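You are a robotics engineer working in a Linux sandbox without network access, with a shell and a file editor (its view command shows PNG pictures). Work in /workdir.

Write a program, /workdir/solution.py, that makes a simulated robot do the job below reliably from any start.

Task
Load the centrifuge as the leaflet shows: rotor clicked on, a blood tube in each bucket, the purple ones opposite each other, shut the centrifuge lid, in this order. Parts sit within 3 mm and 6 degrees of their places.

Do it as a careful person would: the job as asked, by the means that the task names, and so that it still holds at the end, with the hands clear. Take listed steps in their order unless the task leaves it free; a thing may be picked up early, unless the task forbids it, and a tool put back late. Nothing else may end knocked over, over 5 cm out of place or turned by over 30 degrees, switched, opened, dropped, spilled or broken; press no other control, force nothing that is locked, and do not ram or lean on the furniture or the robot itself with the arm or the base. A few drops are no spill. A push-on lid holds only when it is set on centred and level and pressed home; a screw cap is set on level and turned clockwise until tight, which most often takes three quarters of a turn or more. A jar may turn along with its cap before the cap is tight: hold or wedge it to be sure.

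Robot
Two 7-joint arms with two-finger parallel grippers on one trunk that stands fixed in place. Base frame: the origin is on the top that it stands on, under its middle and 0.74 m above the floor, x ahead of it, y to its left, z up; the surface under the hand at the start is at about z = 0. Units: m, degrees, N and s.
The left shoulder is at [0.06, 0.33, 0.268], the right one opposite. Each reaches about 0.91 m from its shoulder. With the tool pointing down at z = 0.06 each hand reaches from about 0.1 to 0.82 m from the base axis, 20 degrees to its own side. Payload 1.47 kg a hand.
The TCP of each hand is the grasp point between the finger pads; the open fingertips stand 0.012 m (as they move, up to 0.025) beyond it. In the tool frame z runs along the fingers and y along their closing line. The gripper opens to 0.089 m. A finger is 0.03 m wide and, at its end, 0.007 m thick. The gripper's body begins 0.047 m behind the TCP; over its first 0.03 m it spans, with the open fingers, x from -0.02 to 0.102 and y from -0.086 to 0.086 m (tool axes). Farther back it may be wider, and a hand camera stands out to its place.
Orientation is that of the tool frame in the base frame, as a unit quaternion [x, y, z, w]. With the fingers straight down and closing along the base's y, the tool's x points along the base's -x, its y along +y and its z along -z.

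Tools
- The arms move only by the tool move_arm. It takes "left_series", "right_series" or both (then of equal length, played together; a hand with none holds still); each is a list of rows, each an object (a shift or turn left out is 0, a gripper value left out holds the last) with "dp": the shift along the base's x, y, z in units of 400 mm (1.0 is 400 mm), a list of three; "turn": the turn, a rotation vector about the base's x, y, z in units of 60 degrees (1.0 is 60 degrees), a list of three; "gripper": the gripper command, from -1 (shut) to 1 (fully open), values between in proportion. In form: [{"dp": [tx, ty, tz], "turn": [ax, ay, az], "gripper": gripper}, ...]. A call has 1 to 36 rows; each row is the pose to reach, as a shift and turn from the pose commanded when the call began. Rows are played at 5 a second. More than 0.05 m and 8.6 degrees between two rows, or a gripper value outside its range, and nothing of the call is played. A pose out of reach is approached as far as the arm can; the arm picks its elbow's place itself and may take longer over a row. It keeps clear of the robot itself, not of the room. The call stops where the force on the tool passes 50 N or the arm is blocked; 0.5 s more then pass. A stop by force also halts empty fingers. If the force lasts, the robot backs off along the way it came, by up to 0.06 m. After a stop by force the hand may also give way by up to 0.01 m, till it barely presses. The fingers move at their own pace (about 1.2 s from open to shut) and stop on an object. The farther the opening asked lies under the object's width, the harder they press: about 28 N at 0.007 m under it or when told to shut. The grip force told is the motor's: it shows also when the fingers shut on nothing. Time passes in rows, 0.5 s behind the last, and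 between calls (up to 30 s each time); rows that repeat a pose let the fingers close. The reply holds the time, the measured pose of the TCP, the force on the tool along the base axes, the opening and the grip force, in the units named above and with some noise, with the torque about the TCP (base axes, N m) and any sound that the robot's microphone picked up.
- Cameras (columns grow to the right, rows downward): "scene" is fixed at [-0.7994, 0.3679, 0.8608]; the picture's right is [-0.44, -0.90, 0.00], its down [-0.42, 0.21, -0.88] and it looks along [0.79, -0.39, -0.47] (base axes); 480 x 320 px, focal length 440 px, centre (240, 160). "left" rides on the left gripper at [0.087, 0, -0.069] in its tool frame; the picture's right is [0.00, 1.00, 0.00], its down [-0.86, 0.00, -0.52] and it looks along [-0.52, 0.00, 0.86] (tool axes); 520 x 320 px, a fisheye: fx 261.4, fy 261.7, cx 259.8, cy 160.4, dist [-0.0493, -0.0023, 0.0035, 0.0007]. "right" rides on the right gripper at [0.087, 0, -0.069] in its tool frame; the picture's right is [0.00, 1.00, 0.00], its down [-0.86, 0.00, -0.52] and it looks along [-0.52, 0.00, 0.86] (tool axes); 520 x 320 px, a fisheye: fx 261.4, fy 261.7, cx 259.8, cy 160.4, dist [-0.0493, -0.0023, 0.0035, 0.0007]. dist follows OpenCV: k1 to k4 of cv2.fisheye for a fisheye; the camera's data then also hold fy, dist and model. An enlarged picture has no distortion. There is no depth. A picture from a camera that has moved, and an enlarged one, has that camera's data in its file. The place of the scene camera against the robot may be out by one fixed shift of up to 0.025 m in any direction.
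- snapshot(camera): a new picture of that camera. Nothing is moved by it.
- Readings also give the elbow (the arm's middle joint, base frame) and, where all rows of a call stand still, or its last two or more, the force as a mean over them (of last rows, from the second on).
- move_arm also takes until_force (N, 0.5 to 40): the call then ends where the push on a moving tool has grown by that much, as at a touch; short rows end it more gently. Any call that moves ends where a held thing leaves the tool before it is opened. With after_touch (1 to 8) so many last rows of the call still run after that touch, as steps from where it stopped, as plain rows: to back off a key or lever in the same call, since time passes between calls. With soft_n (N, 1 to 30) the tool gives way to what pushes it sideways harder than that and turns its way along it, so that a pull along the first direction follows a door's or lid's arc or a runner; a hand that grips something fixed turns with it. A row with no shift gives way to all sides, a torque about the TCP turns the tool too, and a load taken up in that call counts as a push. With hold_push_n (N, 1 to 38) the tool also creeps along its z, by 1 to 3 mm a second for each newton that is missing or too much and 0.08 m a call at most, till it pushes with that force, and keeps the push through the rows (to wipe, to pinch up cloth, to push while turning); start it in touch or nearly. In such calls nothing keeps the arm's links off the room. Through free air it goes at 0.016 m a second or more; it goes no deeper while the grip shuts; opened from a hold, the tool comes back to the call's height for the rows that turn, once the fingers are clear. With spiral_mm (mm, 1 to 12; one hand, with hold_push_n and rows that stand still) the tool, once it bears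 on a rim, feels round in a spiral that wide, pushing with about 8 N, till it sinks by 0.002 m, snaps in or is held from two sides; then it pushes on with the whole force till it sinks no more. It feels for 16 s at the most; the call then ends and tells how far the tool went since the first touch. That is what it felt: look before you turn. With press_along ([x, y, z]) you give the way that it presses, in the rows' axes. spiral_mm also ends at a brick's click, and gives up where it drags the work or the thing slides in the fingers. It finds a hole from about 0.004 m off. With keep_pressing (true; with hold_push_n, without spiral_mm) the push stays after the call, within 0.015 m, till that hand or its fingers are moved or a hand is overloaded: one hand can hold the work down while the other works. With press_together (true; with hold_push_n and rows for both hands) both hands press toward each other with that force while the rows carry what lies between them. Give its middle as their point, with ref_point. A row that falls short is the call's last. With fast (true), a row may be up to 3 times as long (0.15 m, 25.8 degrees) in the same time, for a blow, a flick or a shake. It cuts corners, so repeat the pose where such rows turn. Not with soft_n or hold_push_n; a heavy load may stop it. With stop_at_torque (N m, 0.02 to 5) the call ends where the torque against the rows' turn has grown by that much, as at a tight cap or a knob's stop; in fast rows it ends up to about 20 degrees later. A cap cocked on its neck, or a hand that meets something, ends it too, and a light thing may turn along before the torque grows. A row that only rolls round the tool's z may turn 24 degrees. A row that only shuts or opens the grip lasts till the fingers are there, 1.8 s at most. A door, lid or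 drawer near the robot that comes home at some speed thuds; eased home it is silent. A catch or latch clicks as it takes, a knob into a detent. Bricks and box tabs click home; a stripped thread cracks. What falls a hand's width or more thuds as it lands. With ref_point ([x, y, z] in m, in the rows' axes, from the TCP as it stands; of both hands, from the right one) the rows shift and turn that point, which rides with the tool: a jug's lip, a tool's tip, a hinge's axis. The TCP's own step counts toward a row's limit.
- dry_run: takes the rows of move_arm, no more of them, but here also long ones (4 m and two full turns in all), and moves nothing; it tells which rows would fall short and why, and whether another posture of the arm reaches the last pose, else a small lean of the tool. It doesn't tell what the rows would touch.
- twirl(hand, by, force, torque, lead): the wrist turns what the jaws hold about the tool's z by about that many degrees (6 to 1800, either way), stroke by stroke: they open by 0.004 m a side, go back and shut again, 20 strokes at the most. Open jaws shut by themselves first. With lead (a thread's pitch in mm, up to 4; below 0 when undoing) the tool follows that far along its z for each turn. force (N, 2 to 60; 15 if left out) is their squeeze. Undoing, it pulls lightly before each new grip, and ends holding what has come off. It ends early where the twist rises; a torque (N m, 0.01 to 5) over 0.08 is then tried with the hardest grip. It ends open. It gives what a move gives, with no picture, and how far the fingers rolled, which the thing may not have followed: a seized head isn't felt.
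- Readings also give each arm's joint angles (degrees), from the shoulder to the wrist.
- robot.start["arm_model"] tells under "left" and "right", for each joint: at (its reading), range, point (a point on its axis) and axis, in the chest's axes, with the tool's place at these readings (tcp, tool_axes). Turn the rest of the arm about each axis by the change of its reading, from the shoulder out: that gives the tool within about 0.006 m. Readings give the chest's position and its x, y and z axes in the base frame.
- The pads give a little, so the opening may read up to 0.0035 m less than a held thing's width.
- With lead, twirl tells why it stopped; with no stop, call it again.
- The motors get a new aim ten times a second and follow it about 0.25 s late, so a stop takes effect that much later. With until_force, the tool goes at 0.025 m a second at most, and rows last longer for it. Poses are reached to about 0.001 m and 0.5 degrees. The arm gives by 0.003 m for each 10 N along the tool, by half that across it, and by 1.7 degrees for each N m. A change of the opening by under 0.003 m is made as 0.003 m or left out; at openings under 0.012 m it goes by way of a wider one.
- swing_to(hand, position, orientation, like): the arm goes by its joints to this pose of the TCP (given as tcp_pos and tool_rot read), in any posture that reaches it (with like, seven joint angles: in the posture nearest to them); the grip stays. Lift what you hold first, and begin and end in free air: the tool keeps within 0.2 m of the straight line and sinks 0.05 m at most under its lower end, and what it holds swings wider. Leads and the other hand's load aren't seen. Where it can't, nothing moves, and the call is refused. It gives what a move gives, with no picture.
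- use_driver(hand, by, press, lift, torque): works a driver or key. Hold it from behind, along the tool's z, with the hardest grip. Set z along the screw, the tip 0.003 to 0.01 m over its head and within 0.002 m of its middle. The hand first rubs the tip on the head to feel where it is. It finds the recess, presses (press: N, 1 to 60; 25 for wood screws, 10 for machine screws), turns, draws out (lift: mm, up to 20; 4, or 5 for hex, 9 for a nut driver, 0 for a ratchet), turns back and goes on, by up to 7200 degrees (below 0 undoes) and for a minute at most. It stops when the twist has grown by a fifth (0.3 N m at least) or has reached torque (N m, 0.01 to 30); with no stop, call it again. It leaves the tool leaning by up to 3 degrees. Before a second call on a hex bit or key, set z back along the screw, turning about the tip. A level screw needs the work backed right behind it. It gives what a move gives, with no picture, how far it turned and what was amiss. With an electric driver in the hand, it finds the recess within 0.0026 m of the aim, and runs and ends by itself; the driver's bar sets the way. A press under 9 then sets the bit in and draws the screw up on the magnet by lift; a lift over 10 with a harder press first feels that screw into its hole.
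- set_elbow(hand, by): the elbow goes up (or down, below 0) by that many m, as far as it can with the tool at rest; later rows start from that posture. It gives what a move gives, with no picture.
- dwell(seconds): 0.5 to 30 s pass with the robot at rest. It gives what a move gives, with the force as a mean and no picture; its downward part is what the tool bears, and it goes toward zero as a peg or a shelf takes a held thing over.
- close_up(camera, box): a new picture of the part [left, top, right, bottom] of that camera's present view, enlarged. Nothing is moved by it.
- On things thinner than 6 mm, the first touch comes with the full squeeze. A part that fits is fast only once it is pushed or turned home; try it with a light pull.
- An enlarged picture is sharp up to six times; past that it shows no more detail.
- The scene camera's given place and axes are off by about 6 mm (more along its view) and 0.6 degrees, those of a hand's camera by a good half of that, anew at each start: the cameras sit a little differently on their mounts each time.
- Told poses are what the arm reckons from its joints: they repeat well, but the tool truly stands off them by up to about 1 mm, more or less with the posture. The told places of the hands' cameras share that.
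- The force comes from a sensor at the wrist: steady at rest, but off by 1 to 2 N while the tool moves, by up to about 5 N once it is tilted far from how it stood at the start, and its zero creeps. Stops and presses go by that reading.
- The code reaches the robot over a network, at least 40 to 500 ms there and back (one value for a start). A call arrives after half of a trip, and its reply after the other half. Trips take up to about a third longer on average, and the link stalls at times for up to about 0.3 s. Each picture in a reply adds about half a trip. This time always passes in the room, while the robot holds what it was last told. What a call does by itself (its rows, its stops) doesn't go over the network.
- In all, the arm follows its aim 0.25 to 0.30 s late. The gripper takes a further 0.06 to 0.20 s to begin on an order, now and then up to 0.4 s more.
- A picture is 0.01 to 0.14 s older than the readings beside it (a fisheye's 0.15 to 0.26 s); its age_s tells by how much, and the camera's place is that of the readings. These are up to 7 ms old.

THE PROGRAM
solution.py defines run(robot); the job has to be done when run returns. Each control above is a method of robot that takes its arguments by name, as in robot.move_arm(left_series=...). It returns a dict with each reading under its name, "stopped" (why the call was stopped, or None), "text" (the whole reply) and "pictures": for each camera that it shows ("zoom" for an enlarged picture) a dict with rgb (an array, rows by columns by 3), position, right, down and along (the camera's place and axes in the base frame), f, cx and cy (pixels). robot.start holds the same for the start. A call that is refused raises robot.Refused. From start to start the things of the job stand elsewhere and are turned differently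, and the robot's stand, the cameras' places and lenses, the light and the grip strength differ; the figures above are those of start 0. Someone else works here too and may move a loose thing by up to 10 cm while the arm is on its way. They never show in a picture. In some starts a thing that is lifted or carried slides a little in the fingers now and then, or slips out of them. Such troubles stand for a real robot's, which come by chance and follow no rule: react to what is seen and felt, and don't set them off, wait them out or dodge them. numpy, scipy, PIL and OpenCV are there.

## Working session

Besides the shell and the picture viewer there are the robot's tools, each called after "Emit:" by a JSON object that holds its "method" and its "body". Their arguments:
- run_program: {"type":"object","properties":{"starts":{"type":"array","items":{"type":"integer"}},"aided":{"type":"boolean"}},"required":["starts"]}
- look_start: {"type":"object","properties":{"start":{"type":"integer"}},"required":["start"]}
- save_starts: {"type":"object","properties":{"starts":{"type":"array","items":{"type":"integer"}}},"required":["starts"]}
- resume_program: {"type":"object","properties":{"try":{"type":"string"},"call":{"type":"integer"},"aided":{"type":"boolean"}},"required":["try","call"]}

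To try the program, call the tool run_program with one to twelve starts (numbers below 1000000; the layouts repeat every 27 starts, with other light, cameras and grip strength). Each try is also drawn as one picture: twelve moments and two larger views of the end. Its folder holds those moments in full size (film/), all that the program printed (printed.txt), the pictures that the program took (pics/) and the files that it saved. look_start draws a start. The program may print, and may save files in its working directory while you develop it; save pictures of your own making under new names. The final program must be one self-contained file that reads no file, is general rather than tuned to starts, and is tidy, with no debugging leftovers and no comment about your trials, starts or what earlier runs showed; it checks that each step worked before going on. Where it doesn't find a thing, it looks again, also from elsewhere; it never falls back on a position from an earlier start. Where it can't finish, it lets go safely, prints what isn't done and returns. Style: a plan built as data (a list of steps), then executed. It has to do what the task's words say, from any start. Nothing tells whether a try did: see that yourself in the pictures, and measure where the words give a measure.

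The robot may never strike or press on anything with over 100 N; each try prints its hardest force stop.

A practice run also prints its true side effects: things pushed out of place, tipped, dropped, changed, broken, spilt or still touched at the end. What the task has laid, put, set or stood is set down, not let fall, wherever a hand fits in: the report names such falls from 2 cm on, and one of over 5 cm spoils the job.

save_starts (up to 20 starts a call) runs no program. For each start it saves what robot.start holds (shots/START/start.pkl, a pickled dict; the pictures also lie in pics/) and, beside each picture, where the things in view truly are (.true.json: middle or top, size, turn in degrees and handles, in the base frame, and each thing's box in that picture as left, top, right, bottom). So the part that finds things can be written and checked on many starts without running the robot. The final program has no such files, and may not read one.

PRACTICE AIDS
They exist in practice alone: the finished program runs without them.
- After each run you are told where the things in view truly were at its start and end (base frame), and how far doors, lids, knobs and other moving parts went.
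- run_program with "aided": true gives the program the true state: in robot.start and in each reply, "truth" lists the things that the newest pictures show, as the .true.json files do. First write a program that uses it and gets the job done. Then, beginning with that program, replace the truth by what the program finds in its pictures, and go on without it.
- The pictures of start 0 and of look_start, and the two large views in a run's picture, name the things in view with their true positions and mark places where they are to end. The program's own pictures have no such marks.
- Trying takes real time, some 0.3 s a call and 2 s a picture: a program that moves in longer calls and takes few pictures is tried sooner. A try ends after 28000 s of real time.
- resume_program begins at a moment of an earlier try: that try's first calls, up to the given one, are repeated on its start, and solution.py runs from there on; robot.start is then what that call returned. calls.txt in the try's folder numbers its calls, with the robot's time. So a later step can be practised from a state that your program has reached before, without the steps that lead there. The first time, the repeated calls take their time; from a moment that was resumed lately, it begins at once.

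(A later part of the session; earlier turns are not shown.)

```bash
cd /workdir/dev; sed -n 330,620p src/7_job.py
```

```text
    def lose(self, hand, part, view):
        """A part was not where it seemed to be: see whether it has fallen, and look near by first."""
        self.failures.append((part.top, hand.turn))
        self.miss(part.top, 0.08)
        self.hunt(hand, view, part.kind)

    def take(self, kind, number):
        """Go to a part, see that it and the room around it are as planned, and pick it up."""
        bench = self.bench
        for _ in range(8):
            way = self.choose(kind, number)
            hand, part = way.hand, replace(way.goal)
            hand.open(way.grips.gap(kind))
            self.approach(hand, way.postures)
            view = hand.look()
            self.survey(view)
            seen = self.examine(hand, part)
            bench.forget(part)
            if seen is None:
                self.lose(hand, part, view)
                continue
            bench.forget(seen)
            shift = seen.at(kind.length / 2) - part.at(kind.length / 2)
            as_planned = np.linalg.norm(shift) < 0.012 and seen.axes[:, 2] @ part.axes[:, 2] > 0.996
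            room = self.room_to_take(hand, seen, way.grips).hand_room(way.places + shift, way.turns).min()
            if as_planned and room > 0.6 * way.grips.least_room:
                if hand.reaches(way.places + shift):
                    self.grasp(hand, seen, way.places + shift, way.grips)
                    return hand
                hand.bar(way.postures[2])
            bench.waiting.append(seen)
        raise Trouble(f"no {kind.name} could be taken where it seemed to be")

    def grasp(self, hand, part, places, grips):
        kind = part.kind
        over, near, at, *retreat = places
        hand.slide(over)
        hand.slide(near, at, step=0.005, until_force=6)
        if np.linalg.norm(hand.place - at) < 0.004:
            hand.open(0.0)
        if not kind.girth - 0.005 < hand.gap < kind.width + 0.003:
            hand.open(grips.gap(kind))
            hand.slide(near, over)
            view = hand.look()
            self.survey(view)
            self.lose(hand, part, view)
            raise Trouble(f"the fingers missed the {kind.name}")
        hand.load = gripped(part, hand.place, hand.turn)
        if grips is USUAL and not part.fallen:
            self.bench.vacated.append(part)
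        hand.slide(*retreat)
        self.check_move(hand)

    # ------------------------------------------------------------ putting a part in its place
    def examine_load(self, hand, wary):
        """See how the part lies in the fingers now."""
        view = hand.zoom(hand.held.at(0.03), 0.07 if hand.load.kind is ROTOR else 0.05)
        seen, share = fit_held(view, hand.load.carried(view.tool_place, view.tool_turn), hand.gap, wary)
        if share > (0.8 if seen.kind in TUBES else 0.5):
            hand.load = in_tool_frame(seen, view.tool_place, view.tool_turn)

    def sink(self, hand, bottom_z):
        """Push the held part down while it gets on, giving way to edges. True if it gets there."""
        entered_z, stalls = bottom_z + hand.load.kind.plunge - 0.01, 0
        while stalls < 3 and hand.place[2] > bottom_z + 0.007:
            before = hand.place[2]
            target = entered_z if before > entered_z + 0.004 else bottom_z - 0.012
            hand.slide(level(hand.aim[0], target), step=0.004, until_force=8 + 2 * stalls, soft_n=3)
            stalls += hand.place[2] > before - 0.002
        self.check_load(hand)
        return hand.place[2] < bottom_z + 0.012

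    def lower(self, hand, way):
        """Lower the held part into its place until it bears, feeling around if it meets an edge."""
        kind, place, clear_z = hand.load.kind, way.goal, way.places[0, 2]
        axes = way.turns[0] @ hand.load.axes
        for misses, feel in enumerate(FEELS):
            self.examine_load(hand, misses > 0)
            turn = axes @ hand.load.axes.T
            if turn[:, 2] @ way.turns[0, :, 2] < np.cos(np.radians(9)):
                raise Trouble(f"the {kind.name} has tipped in the fingers")
            at = place.top - turn @ hand.load.top + feel @ [np.cross(turn[:, 1], UP), turn[:, 1]]
            hand.slide(level(at, clear_z), turn=turn)
            self.check_move(hand)
            if self.sink(hand, at[2]):
                return
            entered = hand.place[2] < at[2] + kind.plunge - 0.006
            if not hand.slide(level(hand.aim[0], clear_z), step=0.005, until_force=8) and entered:
                self.sink(hand, at[2])       # it is wedged in its place, and settles once it is let go
                return
        self.failures.append((place.top, hand.turn))
        raise Trouble(f"the {kind.name} did not go into its place")

    def let_go(self, hand, height):
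        hand.open(narrow_gap(hand.load.kind))
        hand.load = None
        hand.slide(level(hand.place, height))

    def set_down(self, hand):
        """Put the held part on a spot that has become free, to be taken anew."""
        way = self.plan_standing(hand, hand.load) or self.plan_laying(hand, hand.load)
        if not way:
            raise Trouble(f"there is no place to set the {hand.load.kind.name} down")
        self.approach(hand, way.postures)
        self.lower(hand, way)
        self.let_go(hand, way.places[0, 2])
        self.bench.waiting.append(way.goal)

    def click_on(self, hand):
        """Press the rotor down until it snaps on, then try it with a light pull."""
        for force in (30, 38):
            hand.slide(hand.place - 0.028 * UP, step=0.001, until_force=force)
            snapped = hand.clicked
            hand.slide(hand.place)
            pressed = hand.place
            hand.slide(pressed + 0.008 * UP, step=0.001, until_force=5)
            fast = hand.place[2] < pressed[2] + 0.004
            hand.slide(pressed)
            if snapped or fast:
                return
        hand.slide(hand.place + 0.08 * UP)
        raise Trouble("the rotor did not snap on")

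    def check_seat(self, hand, seat):
        """Look whether the part sits in its seat, and note it if it does."""
        kind = seat.kind
        view = hand.zoom(seat.at(0.02), 0.075 if kind is ROTOR else 0.04)
        seen, share = fit_upright(view, seat, 0.006, hand.gap)
        if share < 0.45:
            self.failures.append((seat.top, hand.turn))
            return False
        if kind is ROTOR:
            self.bench.rotor_degrees = self.bench.degrees + wrap(heading(seen.axes[:, 0]) - self.bench.degrees, 60)
        self.bench.seated.append(seat)
        self.in_doubt = False
        return True

    def look_again(self, kind, number):
        """With empty hands, look at a seat from another side."""
        for hand in self.hands:
            if hand.load:
                self.set_down(hand)
        load = Part(kind, 0.01 * UP, tool_down(0))
        way = cheapest(self.plan_seating(hand, load, number) for hand in self.workers)
        if not way:
            return False
        way.hand.open(0.05)
        self.approach(way.hand, way.postures[:1])
        return self.check_seat(way.hand, way.goal)

    def fetch(self, kind, number):
        """Get a part into a hand that can seat it, setting it down in between if need be."""
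        for _ in range(4):
            hand = next((h for h in self.hands if h.load), None) or self.take(kind, number)
            way = self.plan_seating(hand, hand.load, number)
            if way:
                self.approach(hand, way.postures)
                return hand, way
            self.set_down(hand)
        raise Trouble(f"the {kind.name} cannot be brought to its seat")

    def load(self, kind, number):
        if self.in_doubt and self.look_again(kind, number):
            return
        hand, way = self.fetch(kind, number)
        self.lower(hand, way)
        if kind is ROTOR:
            self.click_on(hand)
        self.in_doubt = True
        self.let_go(hand, 0.215)
        if not self.check_seat(hand, way.goal):
            raise Trouble(f"the {kind.name} is not seen in its seat")

    # ------------------------------------------------------------ the lid, and the end
    def plan_shutting(self, hand):
        bench = self.bench
        bench.spindle = hand.spindle
        fixed = bench.fixtures() + [slab(0.0), bench.box(0 * UP, (0, 0, 0.05), (0.12, 0.145, 0.055))]
        spaces = [self.near_space(hand, 0.075, fixed + bench.lid(angle, spare=0.012)) for angle in LID_ANGLES]
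        return way_to_shut(hand, spaces, bench)

    def lid_angle(self, hand, expected):
        """The lid's angle as a close picture shows it; a wide one if it is not as expected."""
        angle = spot_lid(hand.zoom(self.bench.tab(expected), 0.06), self.bench)
        return spot_lid(hand.look(), self.bench) if angle is None else angle

    def ease_lid(self, hand, way, opening):
        """Take the lid by the sides of its tab and bring it down. True if the latch was heard."""
        bench = self.bench
        leans = Slerp(LID_ANGLES[::-1], Rotation.from_matrix(way.turns[-2:0:-1]))
        angles = opening - (opening - 4) * np.sin(np.linspace(0, np.pi / 2, 31)) ** 2
        poses = [(tab_grip(bench, a, r), r) for a, r in zip(angles, leans(angles).as_matrix())]
        (at, turn), heard = poses[0], False
        hand.slide(at - 0.06 * turn[:, 2], turn=turn)
        if hand.slide(at, step=0.005, until_force=6):
            hand.open(TAB_WIDTH - 0.003)
            hand.follow(poses[1:])
            heard = hand.clicked
        if not hand.stopped and not heard:
            hand.slide(way.places[-2] - 0.004 * UP, turn=way.turns[-2], step=0.001, until_force=12)
            heard = hand.clicked
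        hand.open(0.075)
        hand.slide(hand.place - 0.09 * hand.turn[:, 2])
        return heard

    def press_lid(self, hand, way):
        """Press on the tab of the lowered lid with shut fingers. True if the latch was heard."""
        hand.open(0.0)
        hand.slide(way.places[-1], turn=way.turns[-1])
        hand.slide(way.places[-2] - 0.01 * UP, step=0.004, until_force=25)
        heard = hand.clicked
        hand.slide(way.places[-1])
        return heard

    def shut_lid(self):
        bench = self.bench
        way = cheapest(self.plan_shutting(hand) for hand in self.workers)
        if not way:
            raise Trouble("the lid is out of reach")
        hand = way.hand
        bench.spindle = hand.spindle
        hand.open(0.075)
        self.approach(hand, way.postures)
        angle, latched = self.lid_angle(hand, bench.lid_angle), False
        if angle is None or angle > 20:
            latched = self.ease_lid(hand, way, min(angle or LID_OPEN, LID_OPEN))
            angle = self.lid_angle(hand, 0.0)
        if not latched and (angle is None or angle <= 20):
            latched = self.press_lid(hand, way)
            angle = self.lid_angle(hand, 0.0)
        if not (latched if angle is None else angle < (8 if latched else 3)):
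            raise Trouble("the lid is not shut")
        bench.lid_angle = 0.0

    def stand_clear(self):
        """Set down what is still held and raise both hands."""
        for hand in self.hands:
            if hand.load:
                self.set_down(hand)
            if hand.place[2] < 0.28:
                hand.slide(level(hand.place, 0.3), step=0.005, until_force=10)


@dataclass(frozen=True)
class Step:
    words: str
    action: callable
    arguments: tuple = ()


PLAN = [
    Step("find the centrifuge", Job.find_centrifuge),
    Step("measure the centrifuge", Job.measure_centrifuge),
    Step("look for the parts", Job.survey_bench),
    Step("click the rotor on", Job.load, (ROTOR, 0)),
    *(Step(f"hang a bucket in ring {n + 1}", Job.load, (BUCKET, n)) for n in range(6)),
    *(Step(f"put a red tube in bucket {n + 1}", Job.load, (RED, n)) for n in (1, 2, 4, 5)),
    *(Step(f"put a purple tube in bucket {n + 1}", Job.load, (PURPLE, n)) for n in (0, 3)),
    Step("shut the lid", Job.shut_lid),
    Step("take the hands away", Job.stand_clear),
]


def carry_out(job, step, attempts=6):
    for _ in range(attempts):
        try:
            step.action(job, *step.arguments)
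            return True
        except (Trouble, ValueError, job.robot.Refused) as trouble:
            print(f"{step.words}: {trouble}")
    return False


def run(robot):
    job = Job(robot)
    for index, step in enumerate(PLAN):
        if not carry_out(job, step):
            carry_out(job, PLAN[-1])
            print("Not done: " + "; ".join(later.words for later in PLAN[index:-1] or [step]))
            return
    print("The centrifuge is loaded and shut.")
```

```bash
cd /workdir/dev; python3 lg.py 31:27001 -b 2>/dev/null | grep -v "waiting" | grep -v "> search" | cut -c1-160 | head -90; python3 lg.py 31:27001 -b 2>/dev/null | grep "waiting" | grep -o "bu\[1[67][0-9] 4[0-9][0-9]\][0-9.]*" | uniq -c; grep -i -A12 "truly\|true" /workdir/runs/031_start27001/printed.txt | head -40; ls /workdir/runs/031_start27001
```

```text
   cal [0.5 -3.8 0.4] [0.38 0.10 -0.02] [321.5 314.0 0.0] 44.65 0.9
   cal [1.2 0.6 -1.7] [0.35 0.03 0.48] [320.6 315.1 0.0] 44.06 0.79
   chosen rotor [572 417] left 2.4 lean -18
   fit rotor up [573.9 413.7 56.0] d [2.0 -3.8 0.0] tilt 0.0 share 0.61
  ## click the rotor on: the fingers missed the rotor
   chosen rotor [662 396] left 3.0 lean -18
   fit rotor up [666.8 398.9 56.0] d [4.9 3.3 0.0] tilt 0.0 share 0.59
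   fit rotor held [320.8 313.5 218.7] d [-0.1 -0.0 0.0] tilt 0.0 share 0.56
63 99s l move_ [324.3 309.5 139.0] F[-0.3 -0.2 0.8] g28.1 6r [0 0 -22]until_force=8 soft_n=3 STOP stopped in row 4 ( 
65 105s l move_ [325.3 307.9 129.4] F[1.5 -2.6 -0.6] g28.1 29r [0 0 -28]until_force=30 STOP stopped in row 22  heard: snap
67 107s l move_ [325.3 307.9 129.4] F[2.4 -2.7 -1.2] g28.1 9r [0 0 8]until_force=5 STOP stopped in row 4 ( 
   fit rotor up [320.5 314.7 136.0] d [-1.0 0.7 0.0] tilt 0.0 share 0.66
   chosen bucket [88 239] right 6.6 lean -18
   fit bucket up [89.3 237.7 64.0] d [1.8 -1.1 0.0] tilt 0.0 share 0.90
   fit bucket held [354.0 349.2 226.0] d [0.1 -0.1 -0.2] tilt 0.0 share 0.89
91 149s r move_ [351.7 345.8 128.2] F[0.9 -0.3 1.6] g26.5 13r [0 0 -48]until_force=8 soft_n=3 STOP stopped in row 12  
   fit bucket up [354.7 349.9 118.0] d [0.0 1.0 0.0] tilt 0.0 share 0.89
   chosen bucket [282 -23] right 4.7 lean 18
   fit bucket up [278.9 -24.6 64.0] d [-3.5 -2.0 0.0] tilt 0.0 share 1.00
   fit bucket held [307.4 361.3 224.1] d [-0.2 0.1 -1.0] tilt 0.0 share 0.78
111 180s r move_ [307.5 356.1 167.3] F[0.0 -1.0 0.1] g26.0 18r [0 0 -71]until_force=8 soft_n=3 STOP stopped in row 18  
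114 185s r move_ [307.3 356.1 128.8] F[-0.2 -0.9 1.3] g26.0 11r [0 0 -43]until_force=10 soft_n=3 STOP stopped in row 10  
   fit bucket up [307.3 360.7 118.0] d [-1.1 -0.8 0.0] tilt 0.0 share 0.89
   chosen bucket [65 100] right 3.6 lean -8
   fit bucket up [66.1 97.8 64.0] d [1.0 -2.3 0.0] tilt 0.0 share 0.90
   fit bucket held [273.9 327.8 226.3] d [0.2 0.2 -0.1] tilt 0.0 share 0.80
134 215s r move_ [275.9 326.2 127.8] F[-0.2 -0.4 1.0] g25.5 12r [0 0 -47]until_force=8 soft_n=3 STOP stopped in row 12  
   fit bucket up [273.7 328.5 118.0] d [-0.6 0.7 0.0] tilt 0.0 share 0.85
   chosen bucket [402 123] right 1.1 lean 0
   fit bucket up [400.8 126.3 64.0] d [-1.7 3.5 0.0] tilt 0.0 share 0.68
   fit bucket held [285.4 279.9 224.8] d [-0.6 -1.1 -1.1] tilt 1.4 share 0.84
154 244s r move_ [287.6 280.5 127.2] F[1.0 -1.9 0.2] g25.5 12r [0 0 -47]until_force=8 soft_n=3 STOP stopped in row 12  
   fit bucket up [286.0 281.2 118.0] d [-0.5 -0.1 0.0] tilt 0.0 share 0.76
   chosen bucket [492 208] right 2.2 lean 0
   fit bucket up [493.5 212.5 64.0] d [1.1 4.6 0.0] tilt 0.0 share 0.88
   fit bucket held [333.6 267.5 226.8] d [-0.2 -0.2 0.4] tilt 0.0 share 0.77
174 274s r move_ [333.4 268.5 126.9] F[0.2 -0.7 1.0] g26.8 12r [0 0 -48]until_force=8 soft_n=3 STOP stopped in row 12  
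   fit bucket up [333.2 268.0 118.0] d [0.4 -0.7 0.0] tilt 0.0 share 0.80
   fit bucket fallen [163.1 129.9 14.1] d [41.0 66.0 0.4] tilt 150.4 share 0.19
   fit bucket fallen [180.2 106.3 13.7] d [18.9 3.7 0.0] tilt 14.4 share 0.46
   chosen bucket [203 154] right 5.9 lean 8
   fit bucket up [220.7 141.4 64.0] d [17.7 -12.7 0.0] tilt 0.0 share 0.41
   fit bucket fallen [170.8 135.2 59.7] d [-15.4 15.9 46.0] tilt 9.8 share 0.56
   fit bucket up [156.8 117.6 64.0] d [0.0 0.0 0.0] tilt 0.0 share 0.00
   fit bucket fallen [182.5 146.0 59.3] d [57.7 76.1 45.6] tilt 173.2 share 0.37
   fit bucket up [92.4 165.0 64.0] d [10.2 5.8 0.0] tilt 0.0 share 0.30
   fit bucket fallen [26.6 127.8 14.1] d [-9.8 -8.1 0.4] tilt 0.3 share 0.32
   chosen bucket [171 135] right 25.5 lean 0
   fit bucket up [215.1 165.6 64.0] d [0.0 0.0 0.0] tilt 0.0 share 0.00
   fit bucket up [183.0 134.2 64.0] d [0.0 0.0 0.0] tilt 0.0 share 0.00
   fit bucket up [222.7 176.2 110.0] d [0.0 0.0 0.0] tilt 0.0 share 0.00
   fit bucket fallen [188.9 142.3 59.7] d [18.1 7.1 0.0] tilt 3.3 share 0.45
   fit bucket up [216.4 167.2 64.0] d [0.0 0.0 0.0] tilt 0.0 share 0.00
   fit bucket fallen [236.4 182.6 59.3] d [59.0 50.9 45.6] tilt 173.9 share 0.44
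   fit bucket up [183.7 135.6 64.0] d [0.0 0.0 0.0] tilt 0.0 share 0.00
   fit bucket fallen [205.9 158.7 59.3] d [58.8 54.5 45.6] tilt 169.9 share 0.34
   fit bucket up [230.0 215.2 64.0] d [0.0 0.0 0.0] tilt 0.0 share 0.00
   fit bucket fallen [231.6 200.5 13.7] d [1.4 -0.3 0.0] tilt 4.2 share 0.39
   fit bucket up [213.2 161.2 64.0] d [0.0 0.0 0.0] tilt 0.0 share 0.00
   fit bucket up [208.7 155.2 104.0] d [0.0 0.0 0.0] tilt 0.0 share 0.00
   fit bucket up [182.6 134.2 110.0] d [0.0 0.0 0.0] tilt 0.0 share 0.00
   fit bucket fallen [223.6 174.8 13.7] d [49.1 43.1 0.0] tilt 169.7 share 0.30
   fit bucket up [171.6 406.8 64.0] d [1.1 1.6 0.0] tilt 0.0 share 0.76
   fit bucket up [164.2 369.6 104.0] d [-1.7 3.1 0.0] tilt 0.0 share 0.39
   fit bucket fallen [173.6 417.9 53.3] d [2.6 16.7 39.6] tilt 173.8 share 0.63
   fit bucket up [203.3 150.1 64.0] d [0.0 0.0 0.0] tilt 0.0 share 0.00
   fit bucket up [186.8 144.7 110.0] d [0.0 0.0 0.0] tilt 0.0 share 0.00
   fit bucket fallen [222.5 168.5 13.7] d [48.2 44.2 0.0] tilt 172.8 share 0.36
   fit bucket up [60.8 188.0 64.0] d [0.0 0.0 0.0] tilt 0.0 share 0.00
   fit bucket up [44.3 198.7 104.0] d [0.0 0.0 0.0] tilt 0.0 share 0.00
   fit bucket fallen [110.2 206.1 13.7] d [46.5 43.5 0.0] tilt 172.1 share 0.59
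   fit bucket up [139.0 255.5 64.0] d [0.0 0.0 0.0] tilt 0.0 share 0.00
   fit bucket fallen [124.5 218.1 13.3] d [-4.7 -1.2 -0.4] tilt 1.4 share 0.54
   fit bucket fallen [218.9 137.7 13.3] d [40.0 38.5 -0.4] tilt 173.2 share 0.46
   chosen bucket [151 100] right 4.9 lean 18
   fit bucket up [156.0 114.4 64.0] d [5.1 14.6 0.0] tilt 0.0 share 0.33
   fit bucket up [197.5 149.1 64.0] d [0.0 0.0 0.0] tilt 0.0 share 0.00
   fit bucket up [171.8 141.5 110.0] d [0.0 0.0 0.0] tilt 0.0 share 0.00
   fit bucket fallen [201.9 158.5 59.7] d [23.6 35.1 46.0] tilt 173.7 share 0.51
   fit bucket up [150.1 88.4 110.0] d [17.2 -17.2 0.0] tilt 0.0 share 0.16
   fit bucket fallen [175.4 132.9 60.1] d [47.1 55.4 46.4] tilt 174.0 share 0.39
   fit bucket fallen [331.1 137.7 13.3] d [-11.1 3.2 -0.4] tilt 18.2 share 0.46
   fit bucket up [209.3 165.3 64.0] d [0.0 0.0 0.0] tilt 0.0 share 0.00
   fit bucket fallen [233.3 167.4 13.7] d [47.5 39.6 0.0] tilt 171.9 share 0.54
   fit bucket up [134.3 90.7 64.0] d [0.0 0.0 0.0] tilt 0.0 share 0.00
   fit bucket up [137.3 118.7 110.0] d [0.0 0.0 0.0] tilt 0.0 share 0.00
   fit bucket fallen [171.0 135.6 59.7] d [46.6 65.6 46.0] tilt 173.5 share 0.40
   fit bucket up [221.3 226.8 64.0] d [0.0 0.0 0.0] tilt 0.0 share 0.00
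   fit bucket up [207.8 228.2 110.0] d [0.0 0.0 0.0] tilt 0.0 share 0.00
   fit bucket fallen [183.8 263.3 54.1] d [-55.1 52.8 40.4] tilt 173.1 share 0.53
      1 bu[172 407]1.0
    137 bu[174 418]1.0
calls.txt
film
film.png
log.pkl
pics
printed.txt
solution.py
```

```bash
cd /workdir/dev; cat src/2_arm.py src/4_hand.py; cat t51.py
```

```text
# ---------------------------------------------------------------- model of the robot
CAMERA_PLACE = np.array([0.087, 0.0, -0.0695])
CAMERA_AXES = np.array([[0.0, -0.8559, -0.5171], [1.0, 0.0, 0.0], [0.0, -0.5171, 0.8559]])
JOINT_WEIGHTS = np.array([1, 1.3, 0.7, 1, 0.5, 0.6, 0.35])
MAST = [rod((0, 0, 0), (0, 0, 0.09), 0.045), prism((-0.01, 0, 0.095), (0.085, 0.03, 0.012)),
        rod((-0.066, 0, 0.085), (-0.066, 0, 0.13), 0.036),
        rod((-0.005, 0, 0.1), (-0.19, 0, 0.75), 0.022), prism((-0.17, 0, 0.85), (0.07, 0.07, 0.11))]
# The room around each arm's foot that the robot keeps its hands out of.
FEET = [shape for y in (-0.33, 0.33) for shape in (prism((0.054, y, 0), (0.093, 0.069, 0.088), 0.069),
                                                   rod((0.06, y, 0), (0.06, y, 0.16), 0.061))]


def joint_distances(some, others):
    return cdist(some * JOINT_WEIGHTS, others * JOINT_WEIGHTS)


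def link_balls(side):
    """Balls (link, x, y, z, radius) that cover the stretched arm, measured from its shoulder."""
    limbs = [(0, (0, 0, -0.235), (0, 0, -0.11), 0.05, 4), (1, (0, 0, -0.08), (0, 0, 0), 0.052, 4),
             (2, (0, -0.088, -0.005), (0, -0.088, 0.125), 0.05, 4),
             (2, (0, -0.04, 0.125), (0, 0, 0.15), 0.05, 2),
             (3, (0, 0, 0.2), (0.0525, 0, 0.293), 0.048, 3),
             (3, (0.0525, -0.035, 0.293), (0.0525, 0.04, 0.293), 0.046, 2),
             (4, (0.0525, 0.082, 0.293), (-0.025, 0.082, 0.395), 0.048, 4),
             (4, (-0.025, 0.03, 0.4), (-0.025, 0, 0.47), 0.047, 3),
             (5, (-0.025, 0.031, 0.515), (-0.025, 0.062, 0.555), 0.038, 2),
             (5, (-0.025, 0.062, 0.595), (-0.025, 0.062, 0.6355), 0.04, 2),
             (6, (-0.025, 0, 0.6355), (-0.101, 0, 0.6355), 0.046, 3),
             (6, (-0.101, 0, 0.675), (-0.101, 0, 0.715), 0.042, 2)]
    balls = np.array([(link, *p, r) for link, a, b, r, n in limbs for p in np.linspace(a, b, n)])
    return balls * [1, 1, 1 if side == "left" else -1, 1, 1]


def hand_balls(gap, load):
    """Balls (x, y, z, radius, precision) that cover the hand and its load, in the tool's frame.

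    What is placed precisely may pass closer: on a straight move its clearance counts that much more.
    """
    tip = fingertip(gap)
    joint = np.array([gap / 2 + 0.008, tip - 0.043])
    knuckle = np.array([0.047 + 0.36 * gap, -0.031 - 0.37 * gap])
    balls = [(0.058, 0, -0.105, 0.018, 2), (-0.037, 0, -0.1, 0.027, 2)]
    for s in (-1, 1):
        balls += [(0.093, s * 0.007, -0.08, 0.019, 2.5)]
        balls += [(x, s * (gap / 2 + 0.003), tip - 0.005, 0.005, 4) for x in (-0.011, 0, 0.011)]
        balls += [(x, s * (gap / 2 + 0.005), tip - 0.02, 0.008, 4) for x in (-0.008, 0.008)]
        balls += [(0, s * y, z, r, 3) for (y, z), r in zip(np.linspace(joint, knuckle, 3), (0.013, 0.011, 0.01))]
        balls += [(0, s * 0.012, -0.066, 0.024, 2), (0, s * 0.034, -0.064, 0.024, 2),
                  (0, s * 0.022, -0.103, 0.033, 2), (0, s * 0.01, -0.138, 0.04, 1.5),
                  (0, s * 0.046, -0.16, 0.014, 1.5)]
    if load is not None:
        radius = load.kind.width / 2
        depths = np.linspace(radius, load.kind.length - radius, 3)
        balls += [(*load.at(d), radius + 0.002, 4) for d in depths]
        if load.kind is ROTOR:
            rings = ring_centres(load) - 0.006 * load.axes[:, 2]
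            balls += [(*c, RING_OUTER + 0.002, 4) for c in rings]
    return np.array(balls)


def ring_centres(rotor):
    return rotor.at(RING_DEPTH) + RING_PITCH * compass(60.0 * np.arange(6)) @ rotor.axes.T


class Linkage:
    """Forward and inverse kinematics of one arm, for many postures at once (radians)."""

    def __init__(self, start, side):
        model = start["arm_model"][side]
        chest, chest_axes = np.array(start["chest position"]), np.array(start["chest axes"])
        points = np.array(model["point"] + [model["tcp"]]) @ chest_axes + chest
        axes = np.vstack([unit(np.array(model["axis"])), model["tool_axes"]]) @ chest_axes
        for i, angle in enumerate(model["at"]):
            back = about(axes[i], -angle)
            points[i + 1:] = (points[i + 1:] - points[i]) @ back.T + points[i]
            axes[i + 1:] = axes[i + 1:] @ back.T
        self.points, self.axes = points, axes[:7]
        self.tool_axes = Rotation.from_matrix(axes[7:].T).as_matrix()
        self.shoulder = points[0]
        self.limits = np.radians(np.array(model["range"]) + np.outer([6, 4, 6, 3, 6, 6, 8], [1, -1]))
        self.balls = link_balls(side)

    def frames(self, q):
        """Turn and shift of the foot and of each link against the stretched arm."""
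        turns, shifts = [np.tile(np.eye(3), (len(q), 1, 1))], [np.zeros((len(q), 3))]
        for i in range(7):
            pivot = turns[-1] @ self.points[i] + shifts[-1]
            turns.append(turns[-1] @ Rotation.from_rotvec(q[:, i, None] * self.axes[i]).as_matrix())
            shifts.append(pivot - turns[-1] @ self.points[i])
        return np.stack(turns, 1), np.stack(shifts, 1)

    def tool(self, q):
        turns, shifts = self.frames(q)
        return turns[:, 7] @ self.points[7] + shifts[:, 7], turns[:, 7] @ self.tool_axes

    def upright(self, bearing, radius, z):
        """Elbow-up postures with the fingers straight down, or the nearest to them."""
        upper, fore = np.hypot(0.0525, 0.293), np.hypot(0.0775, 0.3425)
        out, high = radius - 0.076, z + 0.247 - self.shoulder[2]
        bend = np.arccos(np.clip((out ** 2 + high ** 2 - upper ** 2 - fore ** 2)
                                 / (2 * upper * fore), -0.92, 0.97))
        pitch = np.arctan2(out, high) - np.arctan2(fore * np.sin(bend), upper + fore * np.cos(bend))
        q = np.zeros((len(bend), 7))
        q[:, 0] = bearing * self.axes[0, 2]
        q[:, 1] = pitch - np.arctan2(0.0525, 0.293)
        q[:, 3] = bend + np.arctan2(0.0525, 0.293) + np.arctan2(0.0775, 0.3425)
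        q[:, 5] = np.pi - q[:, 1] - q[:, 3]
        return q

    def solve(self, places, turns, swivel=0.0, seed=None):
        """Postures for these tool poses with the third joint at swivel, and which ones hold."""
        if seed is None:
            wrist = places - 0.247 * turns[:, :, 2] - self.shoulder
            q = self.upright(np.arctan2(wrist[:, 1], wrist[:, 0]), np.hypot(wrist[:, 0], wrist[:, 1]),
                             wrist[:, 2] + self.shoulder[2] - 0.247)
            rest = self.tool(q)[1].transpose(0, 2, 1) @ turns
            roll = np.arctan2(rest[:, 1, 0] - rest[:, 0, 1], rest[:, 0, 0] + rest[:, 1, 1])
            q[:, 6], q[:, 2] = roll * self.axes[6, 2], swivel
            backhand = np.abs(q[:, 2]) > np.pi / 2
            q[backhand, :2] = q[backhand, :2] * [1, -1] + [np.pi, 0]
        else:
            q = np.array(np.broadcast_to(seed, (len(places), 7)))
        free, busy = [0, 1, 3, 4, 5, 6], np.arange(len(q))
        for _ in range(30):
            turn, shift = self.frames(q[busy])
            tcp = turn[:, 7] @ self.points[7] + shift[:, 7]
            twist = turns[busy] @ (turn[:, 7] @ self.tool_axes).transpose(0, 2, 1)
            miss = np.c_[places[busy] - tcp, 0.3 * Rotation.from_matrix(twist).as_rotvec()]
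            axes = np.einsum("nijk,ik->nij", turn[:, :7], self.axes)
            pivots = np.einsum("nijk,ik->nij", turn[:, :7], self.points[:7]) + shift[:, :7]
            slope = np.concatenate([np.cross(axes, tcp[:, None] - pivots), 0.3 * axes], 2)[:, free]
            normal = slope @ slope.transpose(0, 2, 1) + 1e-4 * np.eye(6)
            step = np.linalg.solve(normal, slope @ miss[..., None])[..., 0]
            q[np.ix_(busy, free)] += step / np.maximum(1, np.abs(step).max(1, keepdims=True) / 0.4)
            busy = busy[np.abs(miss).max(1) > 3e-4]
            if not len(busy):
                break
        if seed is None:
            q[:, [0, 6]] = wrap(q[:, [0, 6]], 2 * np.pi)
        holds = self.within_limits(q) & (q[:, 3] > np.radians(38))
        holds[busy] = False
        return q, holds

    def within_limits(self, q):
        return ((q > self.limits[:, 0]) & (q < self.limits[:, 1])).all(1)

    def body(self, q, gap, load=None):
        """Centres (posture, ball, xyz), radii, precisions and link numbers of the covering balls."""
        hand = hand_balls(gap, load)
        links = np.r_[self.balls[:, 0], np.full(len(hand), 7)].astype(int)
        stretched = np.vstack([self.balls[:, 1:4] + self.shoulder,
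                               hand[:, :3] @ self.tool_axes.T + self.points[7]])
        turns, shifts = self.frames(q)
        centres = np.einsum("nbij,bj->nbi", turns[:, links], stretched) + shifts[:, links]
        precisions = np.r_[np.ones(len(self.balls)), hand[:, 4]]
        return centres, np.r_[self.balls[:, 4], hand[:, 3]], precisions, links


@dataclass
class Space:
    """The free room for one arm, given obstacles, the other arm's balls and the hand's state."""
    linkage: Linkage
    prisms: np.ndarray
    other: np.ndarray
    gap: float
    load: Part = None
    precise: bool = False

    def room(self, centres, radii, precisions):
        """How far each ball is from the obstacles and from the other arm."""
        room = (distance_to(self.prisms, centres) - radii) * (precisions if self.precise else 1)
        to_other = (cdist(centres.reshape(-1, 3), self.other[:, :3]) - self.other[:, 3]).min(1)
        return np.minimum(room, to_other.reshape(room.shape) - radii - 0.004)

    def hand_room(self, places, turns):
        """The room that the hand alone has at each of these tool poses."""
        balls = hand_balls(self.gap, self.load)
        return self.room(places[:, None] + balls[:, :3] @ turns.transpose(0, 2, 1), *balls[:, 3:].T).min(1)

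    def clearances(self, q):
        """For each posture: the room that the links have, and the room that the hand has."""
        centres, radii, precisions, links = self.linkage.body(np.atleast_2d(q), self.gap, self.load)
        room = self.room(centres, radii, precisions)
        arm = room[:, (links >= 2) & (links < 7)].min(1)
        for far, near in ((links >= 5, links <= 2), (links == 7, (links >= 3) & (links <= 5))):
            a, b = centres[:, far], centres[:, near]
            squares = (a * a).sum(2)[:, :, None] + (b * b).sum(2)[:, None] - 2 * a @ b.transpose(0, 2, 1)
            gaps = np.sqrt(np.maximum(squares, 0)) - radii[far, None] - radii[near]
            arm = np.minimum(arm, gaps.min((1, 2)) - 0.008)
        return np.c_[arm, room[:, links == 7].min(1)]

    def clearance(self, q):
        return self.clearances(q).min(1)

    def passable(self, a, b, margin, barred):
        """Whether the joints can go straight from a to b. The margin may be less toward tight ends."""
        count = int(np.abs((b - a) * [0.7, 0.7, 0.3, 0.5, 0.2, 0.3, 0.12]).sum() / 0.015) + 3
        q = np.linspace(a, b, count)
        to_barred = joint_distances(q, barred)
        if (to_barred < np.minimum(0.1, to_barred[0])).any():
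            return False
        growth, ends = np.outer(np.arange(count), [0.0003, 0.002]), self.clearances(q[[0, -1]]) - 0.004
        need = np.minimum(np.minimum(ends[0] + growth, ends[1] + growth[::-1]), margin)
        return all((self.clearances(q[some]) >= need[some]).all() for some in (slice(1, None, 6), slice(None)))

    def stations(self, start, goal):
        """Postures to go by: back from both ends, and with the fingers down at several heights."""
        linkage, ends = self.linkage, np.array([start, goal])
        places, turns = linkage.tool(ends)
        found = []
        for rise, way_out in product((0.05, 0.12, 0.22), (UP, -turns[:, :, 2])):
            q, holds = linkage.solve(places + rise * way_out, turns, seed=ends)
            found += [np.r_[p[:6], roll] for p in q[holds] for roll in ends[:, 6]]
        bearings = np.linspace(start[0], goal[0], 3) * linkage.axes[0, 2]
        radii = [0.17, 0.26, 0.38, *np.hypot(*(places - linkage.shoulder)[:, :2].T)]
        grid = np.array(list(product(bearings, radii, (0.24, 0.33, 0.43, 0.54), ends[:, 6])))
        q = linkage.upright(*grid.T[:3])
        q[:, 6] = grid[:, 3]
        q = np.vstack([np.reshape(found, (-1, 7)), q])
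        return q[linkage.within_limits(q)]

    def by_stations(self, start, goal, margin, barred):
        """The postures of the shortest free way over the stations, or None."""
        stations = self.stations(start, goal)
        nodes = np.vstack([start, goal, stations[self.clearance(stations) > margin + 0.004]])
        cost = joint_distances(nodes, nodes) + 0.3
        queue = sorted((cost[0, j] + (j != 1) * cost[j, 1], cost[0, j], 0, j) for j in range(1, len(nodes)))
        ways, checks = {0: []}, 0
        while queue and checks < 400 and 1 not in ways:
            _, so_far, i, j = heapq.heappop(queue)
            checks += j not in ways
            if j not in ways and self.passable(nodes[i], nodes[j], margin, barred):
                ways[j] = ways[i] + [nodes[j]]
                for k in set(range(len(nodes))) - set(ways):
                    total = so_far + cost[j, k]
                    heapq.heappush(queue, (total + 1.5 * (k != 1) * cost[k, 1], total, j, k))
        return ways.get(1)

    def by_wandering(self, start, goal, margin, barred):
        """The postures of a crooked way, found by growing a tree of short steps from each end, or None."""
        linkage, chance = self.linkage, np.random.default_rng(0)
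        trees, parents = [start[None], goal[None]], [[0], [0]]
        at_ends = self.clearances(np.array([start, goal])) - 0.003

        def branch(side, node):
            return (branch(side, parents[side][node]) if node else []) + [trees[side][node]]

        for side in np.arange(400) % 2:
            nodes, others = trees[side], trees[1 - side]
            targets = np.vstack([chance.choice(nodes, 30), chance.choice(others, 10)])
            targets += chance.normal(0, 0.4, targets.shape) / JOINT_WEIGHTS
            roots = joint_distances(targets, nodes).argmin(1)
            steps = 0.15 * unit((targets - nodes[roots]) * JOINT_WEIGHTS) / JOINT_WEIGHTS
            tips = nodes[roots] + steps
            free = linkage.within_limits(tips) & (linkage.tool(tips)[1][:, 2, 2] < -0.4)
            free &= (joint_distances(tips, barred) > 0.1).all(1)
            for q in (tips, tips - steps / 3, tips - steps / 1.5):
                need = np.minimum(at_ends[side] + joint_distances(q, nodes[:1]) * [0.015, 0.06], margin + 0.004)
                free &= (self.clearances(q) > need).all(1)
            trees[side] = np.vstack([nodes, tips[free]])
            parents[side] += list(roots[free])
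            if free.any():
                gaps = joint_distances(tips[free], others)
                new, old = np.unravel_index(gaps.argmin(), gaps.shape)
                if self.passable(tips[free][new], others[old], margin, barred):
                    way = branch(side, len(nodes) + new) + branch(1 - side, old)[::-1]
                    return self.straightened(way[::-1] if side else way, margin, barred)
        return None

    def straightened(self, way, margin, barred):
        """The postures of a way after its first, without those that can be passed by."""
        if len(way) == 1:
            return []
        reach = next((k for k in range(len(way) - 1, 1, -1) if self.passable(way[0], way[k], margin, barred)), 1)
        return [way[reach]] + self.straightened(way[reach:], margin, barred)

    def route(self, start, goal, barred):
        """A free way to goal that keeps off the barred postures, as roomy as can be found, or None."""
        tries = ((self.by_stations, 0.035), (self.by_stations, 0.025),
                 (self.by_wandering, 0.025), (self.by_wandering, 0.012))
        return next(filter(None, (find(start, goal, margin, barred) for find, margin in tries)), None)


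# ---------------------------------------------------------------- one hand
class Hand:
    """One arm with its gripper and camera: what it was last told, and what it last read."""

    def __init__(self, robot, side):
        self.robot, self.side = robot, side
        self.linkage = Linkage(robot.start, side)
        self.lens = robot.start["pictures"][side]
        self.fix, self.white = np.zeros(6), np.ones(3)
        self.spindle = None      # where this hand's own camera finds the spindle
        self.load = None         # the part that it holds, in the tool's frame
        self.barred = np.zeros((0, 7))       # postures that the robot has refused
        self.read(robot.start)
        self.aim = self.place, self.turn

    def read(self, reply):
        self.place = np.array(reply[f"{self.side}_tcp_pos"])
        self.turn = Rotation.from_quat(reply[f"{self.side}_tool_rot"]).as_matrix()
        self.posture = np.radians(reply[f"{self.side}_joint angles"])
        self.force = np.array(reply[f"{self.side}_ft_force"])
        self.gap = reply[f"{self.side}_finger_gap"]
        self.stopped = reply.get("stopped")
        self.clicked = any(f"heard: {sound}" in reply.get("text", "") for sound in ("snap", "click"))

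    @property
    def held(self):
        return self.load.carried(self.place, self.turn)

    def balls(self, postures=None, first_link=0):
        """Balls (x, y, z, radius) that cover this arm, as it stands or in each of the postures."""
        q = np.atleast_2d(self.posture if postures is None else postures)
        centres, radii, _, links = self.linkage.body(q, self.gap, self.load)
        keep = links >= first_link
        return np.c_[centres[:, keep].reshape(-1, 3), np.tile(radii[keep], len(q))]

    def distance(self, postures, others):
        """How near this arm comes to the other balls in each of the postures."""
        balls = self.balls(postures, 2)
        gaps = (cdist(balls[:, :3], others[:, :3]) - others[:, 3]).min(1) - balls[:, 3] - 0.004
        return gaps.reshape(len(np.atleast_2d(postures)), -1).min(1)

    def bar(self, posture):
        self.barred = np.vstack([self.barred, posture])

    def swing(self, posture):
        """Go to a posture by the joints. False if the robot refuses."""
        places, turns = self.linkage.tool(posture[None])
        try:
            self.read(self.robot.swing_to(
                hand=self.side, position=places[0].tolist(), like=np.degrees(posture).tolist(),
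                orientation=Rotation.from_matrix(turns[0]).as_quat().tolist()))
        except self.robot.Refused:
            self.bar((self.posture + posture) / 2)
            return False
        self.aim = (self.place, self.turn) if self.stopped else (places[0], turns[0])
        return True

    def series(self, poses):
        place, turn = self.aim
        rows = [{"dp": ((p - place) / 0.4).tolist(),
                 "turn": (Rotation.from_matrix(r @ turn.T).as_rotvec(degrees=True) / 60).tolist()}
                for p, r in poses]
        return {f"{self.side}_series": rows}

    def reaches(self, places):
        """Whether the robot would take the tool through these places."""
        return "fall short" not in self.robot.dry_run(**self.series((p, self.aim[1]) for p in places))["text"]

    def follow(self, poses, **options):
        """Take the tool through these poses, a row each."""
        self.read(self.robot.move_arm(**self.series(poses), **options))
        self.aim = (self.place, self.turn) if self.stopped or "soft_n" in options else poses[-1]

    def slide(self, *corners, turn=None, step=0.025, **options):
        """Take the tool straight from corner to corner, turning it on the first leg. False if stopped."""
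        place, start = self.aim
        turn = start if turn is None else turn
        total = np.linalg.norm(np.diff([place, *corners], axis=0), axis=1).sum()
        poses, step = [], max(step, total / 30)
        for corner in corners:
            twist = Rotation.from_matrix(turn @ start.T).as_rotvec()
            count = int(max(np.linalg.norm(corner - place) / step, np.linalg.norm(twist) / 0.1)) + 1
            poses += [(place + s * (corner - place), Rotation.from_rotvec(s * twist).as_matrix() @ start)
                      for s in np.arange(1, count + 1) / count]
            place, start = corner, turn
        self.follow(poses, **options)
        return not self.stopped

    def open(self, gap):
        command = float(np.clip(2 * gap / 0.089 - 1, -1, 1))
        self.read(self.robot.move_arm(**{f"{self.side}_series": [{"gripper": command}]}))

    def view_from(self, place, turn):
        """The geometry of a wide picture taken with the tool at this pose."""
        right, down, along = (turn @ CAMERA_AXES).T
        picture = dict(self.lens, position=place + turn @ CAMERA_PLACE, right=right, down=down, along=along)
        return View(picture, self.fix)

    def look(self):
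        return View(self.robot.snapshot(camera=self.side)["pictures"][self.side], self.fix, self.white)

    def zoom(self, point, half):
        """An enlarged picture of all that lies within half of the point."""
        wide = self.view_from(self.place, self.turn)
        reach = min(half / wide.pixel_size(point), wide.size[1] / 2)
        middle = np.clip(wide.project(point), reach, wide.size - reach)
        box = np.round(np.r_[middle - reach, middle + reach]).astype(int).tolist()
        return View(self.robot.close_up(camera=self.side, box=box)["pictures"]["zoom"], self.fix, self.white)


"""feasibility map for a bucket near the left column in layout 21"""
from mock import *
import multiprocessing as mp
S=int(sys.argv[1]);X0,Y0=map(float,sys.argv[2:4])
def setup(s):
    d=vis.start(s);c,r,b=vis.cframe(s);c=c+0.012*b
    job=Job(Mock(d));fake(job);B=job.bench=Bench(c,heading(r));B.rotor_degrees=B.degrees
    for h in job.hands: h.spindle=c
    job.last_hand=job.hands[0]
    for t in vis.truth(s):
        if t['name']=='rotor': B.vacated.append(Part(ROTOR,level(t['centre'],ROTOR.rest_z),np.eye(3),1.0))
    B.seated=[B.seat(ROTOR,0,c)]+[B.seat(BUCKET,n,c) for n in range(5)]
    return job
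def one(a):
    job=setup(S);p=Part(BUCKET,np.array([*a,0.064]),np.eye(3),1.0);job.bench.waiting=[p]
    for g in (USUAL,AWKWARD):
        w=job.plan_grasp(p,5,g)
        if w: return f"{'U' if g is USUAL else 'A'}{w.hand.side[0]}{w.cost:4.1f}/{lean_of(w.turns[0]):3d}/{np.degrees(np.arcsin(w.turns[0][2,1])):3.0f}/{job.room_to_take(w.hand,p,g).clearances(w.postures).min()*1000:2.0f}"
    return '   ---           '
if __name__=='__main__':
    xs=X0+np.array([-.008,-.003,0,.003,.008]);ys=Y0+np.array([.005,0,-.005])
    with mp.Pool(2) as P: R=P.map(one,[(x,y) for y in ys for x in xs])
    for i,y in enumerate(ys): print(round(y,3),'  '.join(R[5*i:5*i+5]))
```

```bash
cd /workdir/dev; cat src/1_base.py | sed -n 1,178p
```

```text
"""Load the centrifuge: rotor, six buckets, six blood tubes (purple opposite purple), lid.

Lengths are in metres. The hand cameras find everything; a small model of the arms and of
the bench picks the postures and the ways between them. The plan is at the end of the file.
"""
import heapq
from dataclasses import dataclass, replace
from functools import cached_property
from itertools import product

import cv2
import numpy as np
from scipy import ndimage
from scipy.optimize import least_squares
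from scipy.spatial.distance import cdist
from scipy.spatial.transform import Rotation, Slerp

X, Y, UP = np.eye(3)

# ---------------------------------------------------------------- sizes of the parts
# The centrifuge's frame lies on the bench under the spindle: x along the hinge, y toward it.
RIM_Z, RIM_RADIUS = 0.120, 0.105
HOUSING_SIDE, HOUSING_FRONT, HOUSING_BACK = 0.119, -0.143, 0.125
CONE = ((0.080, 0.020), (0.036, 0.030))          # height and radius of its top and foot
HINGE = np.array([0.0, 0.118, 0.128])
LID_OPEN, LID_RADIUS = 100.0, 0.113
TAB_REACH, TAB_WIDTH = 0.243, 0.055
RING_PITCH, RING_OUTER, RING_INNER, RING_DEPTH = 0.048, 0.0155, 0.011, 0.036
MOUTH_RADIUS = 0.009                             # of a bucket
RACKED_Z = 0.070                                 # of a bucket's top when it stands in its rack
BUCKET_RACK_Z, TUBE_RACK_Z = 0.040, 0.046
PAD_BACK = 0.008                                 # from the fingertips to where the pads bear
LOW_THINGS_Z = 0.036                             # the hands keep above an empty rack
WALL_BEHIND, WALL_BESIDE = 0.43, 0.81            # the arms stay on this side of the walls


@dataclass(frozen=True)
class Kind:
    """A sort of part. Depths count down from the middle of its top."""
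    name: str
    tint: str            # the picture channel in which it stands out
    outline: tuple       # (depth, radius) pairs of each convex piece that has this tint
    length: float
    width: float         # of its head, where it is gripped
    girth: float         # its width below the head
    grip_depth: float    # how far down the fingertips may reach
    rest_z: float        # height of its top where it waits
    seat_z: float        # height of its top in the centrifuge
    plunge: float        # how far it sinks from where its foot meets its seat

    @property
    def tinted_length(self):
        return self.outline[-1][-1][0]


def tube_kind(colour):
    cap = (((0.0, 0.0072), (0.001, 0.008), (0.019, 0.008)),)
    return Kind(f"{colour} tube", colour, cap, 0.083, 0.016, 0.013, 0.017, 0.089, 0.149, 0.052)


ROTOR = Kind("rotor", "blue", (((0.0, 0.0125), (0.0015, 0.014), (0.025, 0.014)),),
             0.056, 0.028, 0.028, 0.022, 0.056, 0.136, 0.020)
BUCKET = Kind("bucket", "dark", (((0.0, 0.0135), (0.017, 0.0135)),
                                 ((0.017, 0.0105), (0.060, 0.0105), (0.064, 0.008))),
              0.064, 0.027, 0.021, 0.016, 0.064, 0.118, 0.046)
TUBES = RED, PURPLE = tube_kind("red"), tube_kind("purple")
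STOCK = {ROTOR: 1, BUCKET: 6, RED: 4, PURPLE: 2}


@dataclass(eq=False)
class Part:
    """A part's pose: the middle of its top, and axes whose z runs from its foot to its top."""
    kind: Kind
    top: np.ndarray
    axes: np.ndarray
    score: float = 0.0       # how clearly it was seen
    doubt: float = 0.0       # how far off its place may be

    def at(self, depth):
        return self.top - depth * self.axes[:, 2]

    def carried(self, shift, turn):
        return replace(self, top=shift + turn @ self.top, axes=turn @ self.axes)

    def same_as(self, other):
        return self.kind is other.kind and apart(self.top, other.top) < 0.024

    @property
    def upright(self):
        return self.axes[2, 2] > 0.9

    @property
    def fallen(self):
        return not self.upright or abs(self.top[2] - self.kind.rest_z) > 0.01

    @property
    def spine(self):
        return np.linspace(self.top, self.at(self.kind.length), 7)


def lying(kind, depth, point, toward, score=1.0):
    """A part that lies with its foot toward this heading and its axis at this depth in the point."""
    axes = about(UP, toward) @ about(Y, 500 * (kind.width - kind.girth) - 90)
    return Part(kind, point + depth * axes[:, 2], axes, score)


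class Trouble(Exception):
    """A move or a step did not work out."""


# ---------------------------------------------------------------- geometry
def unit(v):
    return v / (np.linalg.norm(v, axis=-1, keepdims=True) + 1e-12)


def about(axis, degrees):
    return Rotation.from_rotvec(np.radians(degrees) * np.asarray(axis)).as_matrix()


def heading(v):
    return float(np.degrees(np.arctan2(v[1], v[0])))


def compass(degrees):
    a = np.radians(degrees)
    return np.stack([np.cos(a), np.sin(a), np.zeros_like(a)], -1)


def wrap(angle, period=360.0):
    return (angle + period / 2) % period - period / 2


def level(point, z):
    return point * np.array([1, 1, 0]) + np.multiply.outer(z, UP)


def apart(a, b):
    return float(np.hypot(a[0] - b[0], a[1] - b[1]))


def tool_down(yaw, lean=0.0):
    """Fingers down, camera on the side given by yaw; a positive lean lifts the camera."""
    return about(UP, yaw) @ np.diag([1.0, -1.0, -1.0]) @ about(Y, lean)


def fingertip(gap):
    """How far the fingertips stand beyond the TCP at this opening."""
    return float(np.interp(gap, [0.0, 0.03, 0.055, 0.089], [0.025, 0.0235, 0.0205, 0.012]))


def prism(centre, half, corner=0.0, axes=np.eye(3), hole=-1.0):
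    """An obstacle: a box with round upright corners, perhaps with a round hole through it."""
    return np.r_[centre, half, corner, hole, np.asarray(axes).ravel()]


def rod(a, b, radius):
    a, b = np.asarray(a, float), np.asarray(b, float)
    axes = Rotation.align_vectors([unit(b - a)], [UP])[0].as_matrix()
    return prism((a + b) / 2, (radius, radius, np.linalg.norm(b - a) / 2), radius, axes)


def distance_to(prisms, points):
    """Signed distance from each point to the nearest of the prisms."""
    prisms = np.asarray(prisms, np.float32)
    axes = prisms[:, 8:].reshape(-1, 3, 3)
    flat = points.reshape(-1, 3).astype(np.float32)
    x, y, z = (flat @ axes[:, :, i].T - (prisms[:, :3] * axes[:, :, i]).sum(1) for i in range(3))
    corner = prisms[:, 6]
    dx, dy = np.abs(x) - prisms[:, 3] + corner, np.abs(y) - prisms[:, 4] + corner

    def join(a, b):
        outside = np.sqrt(np.maximum(a, 0) ** 2 + np.maximum(b, 0) ** 2)
        return outside + np.minimum(np.maximum(a, b), 0)

    side = np.maximum(join(dx, dy) - corner, prisms[:, 7] - np.sqrt(x * x + y * y))
    return join(side, np.abs(z) - prisms[:, 5]).min(1).reshape(points.shape[:-1])
```

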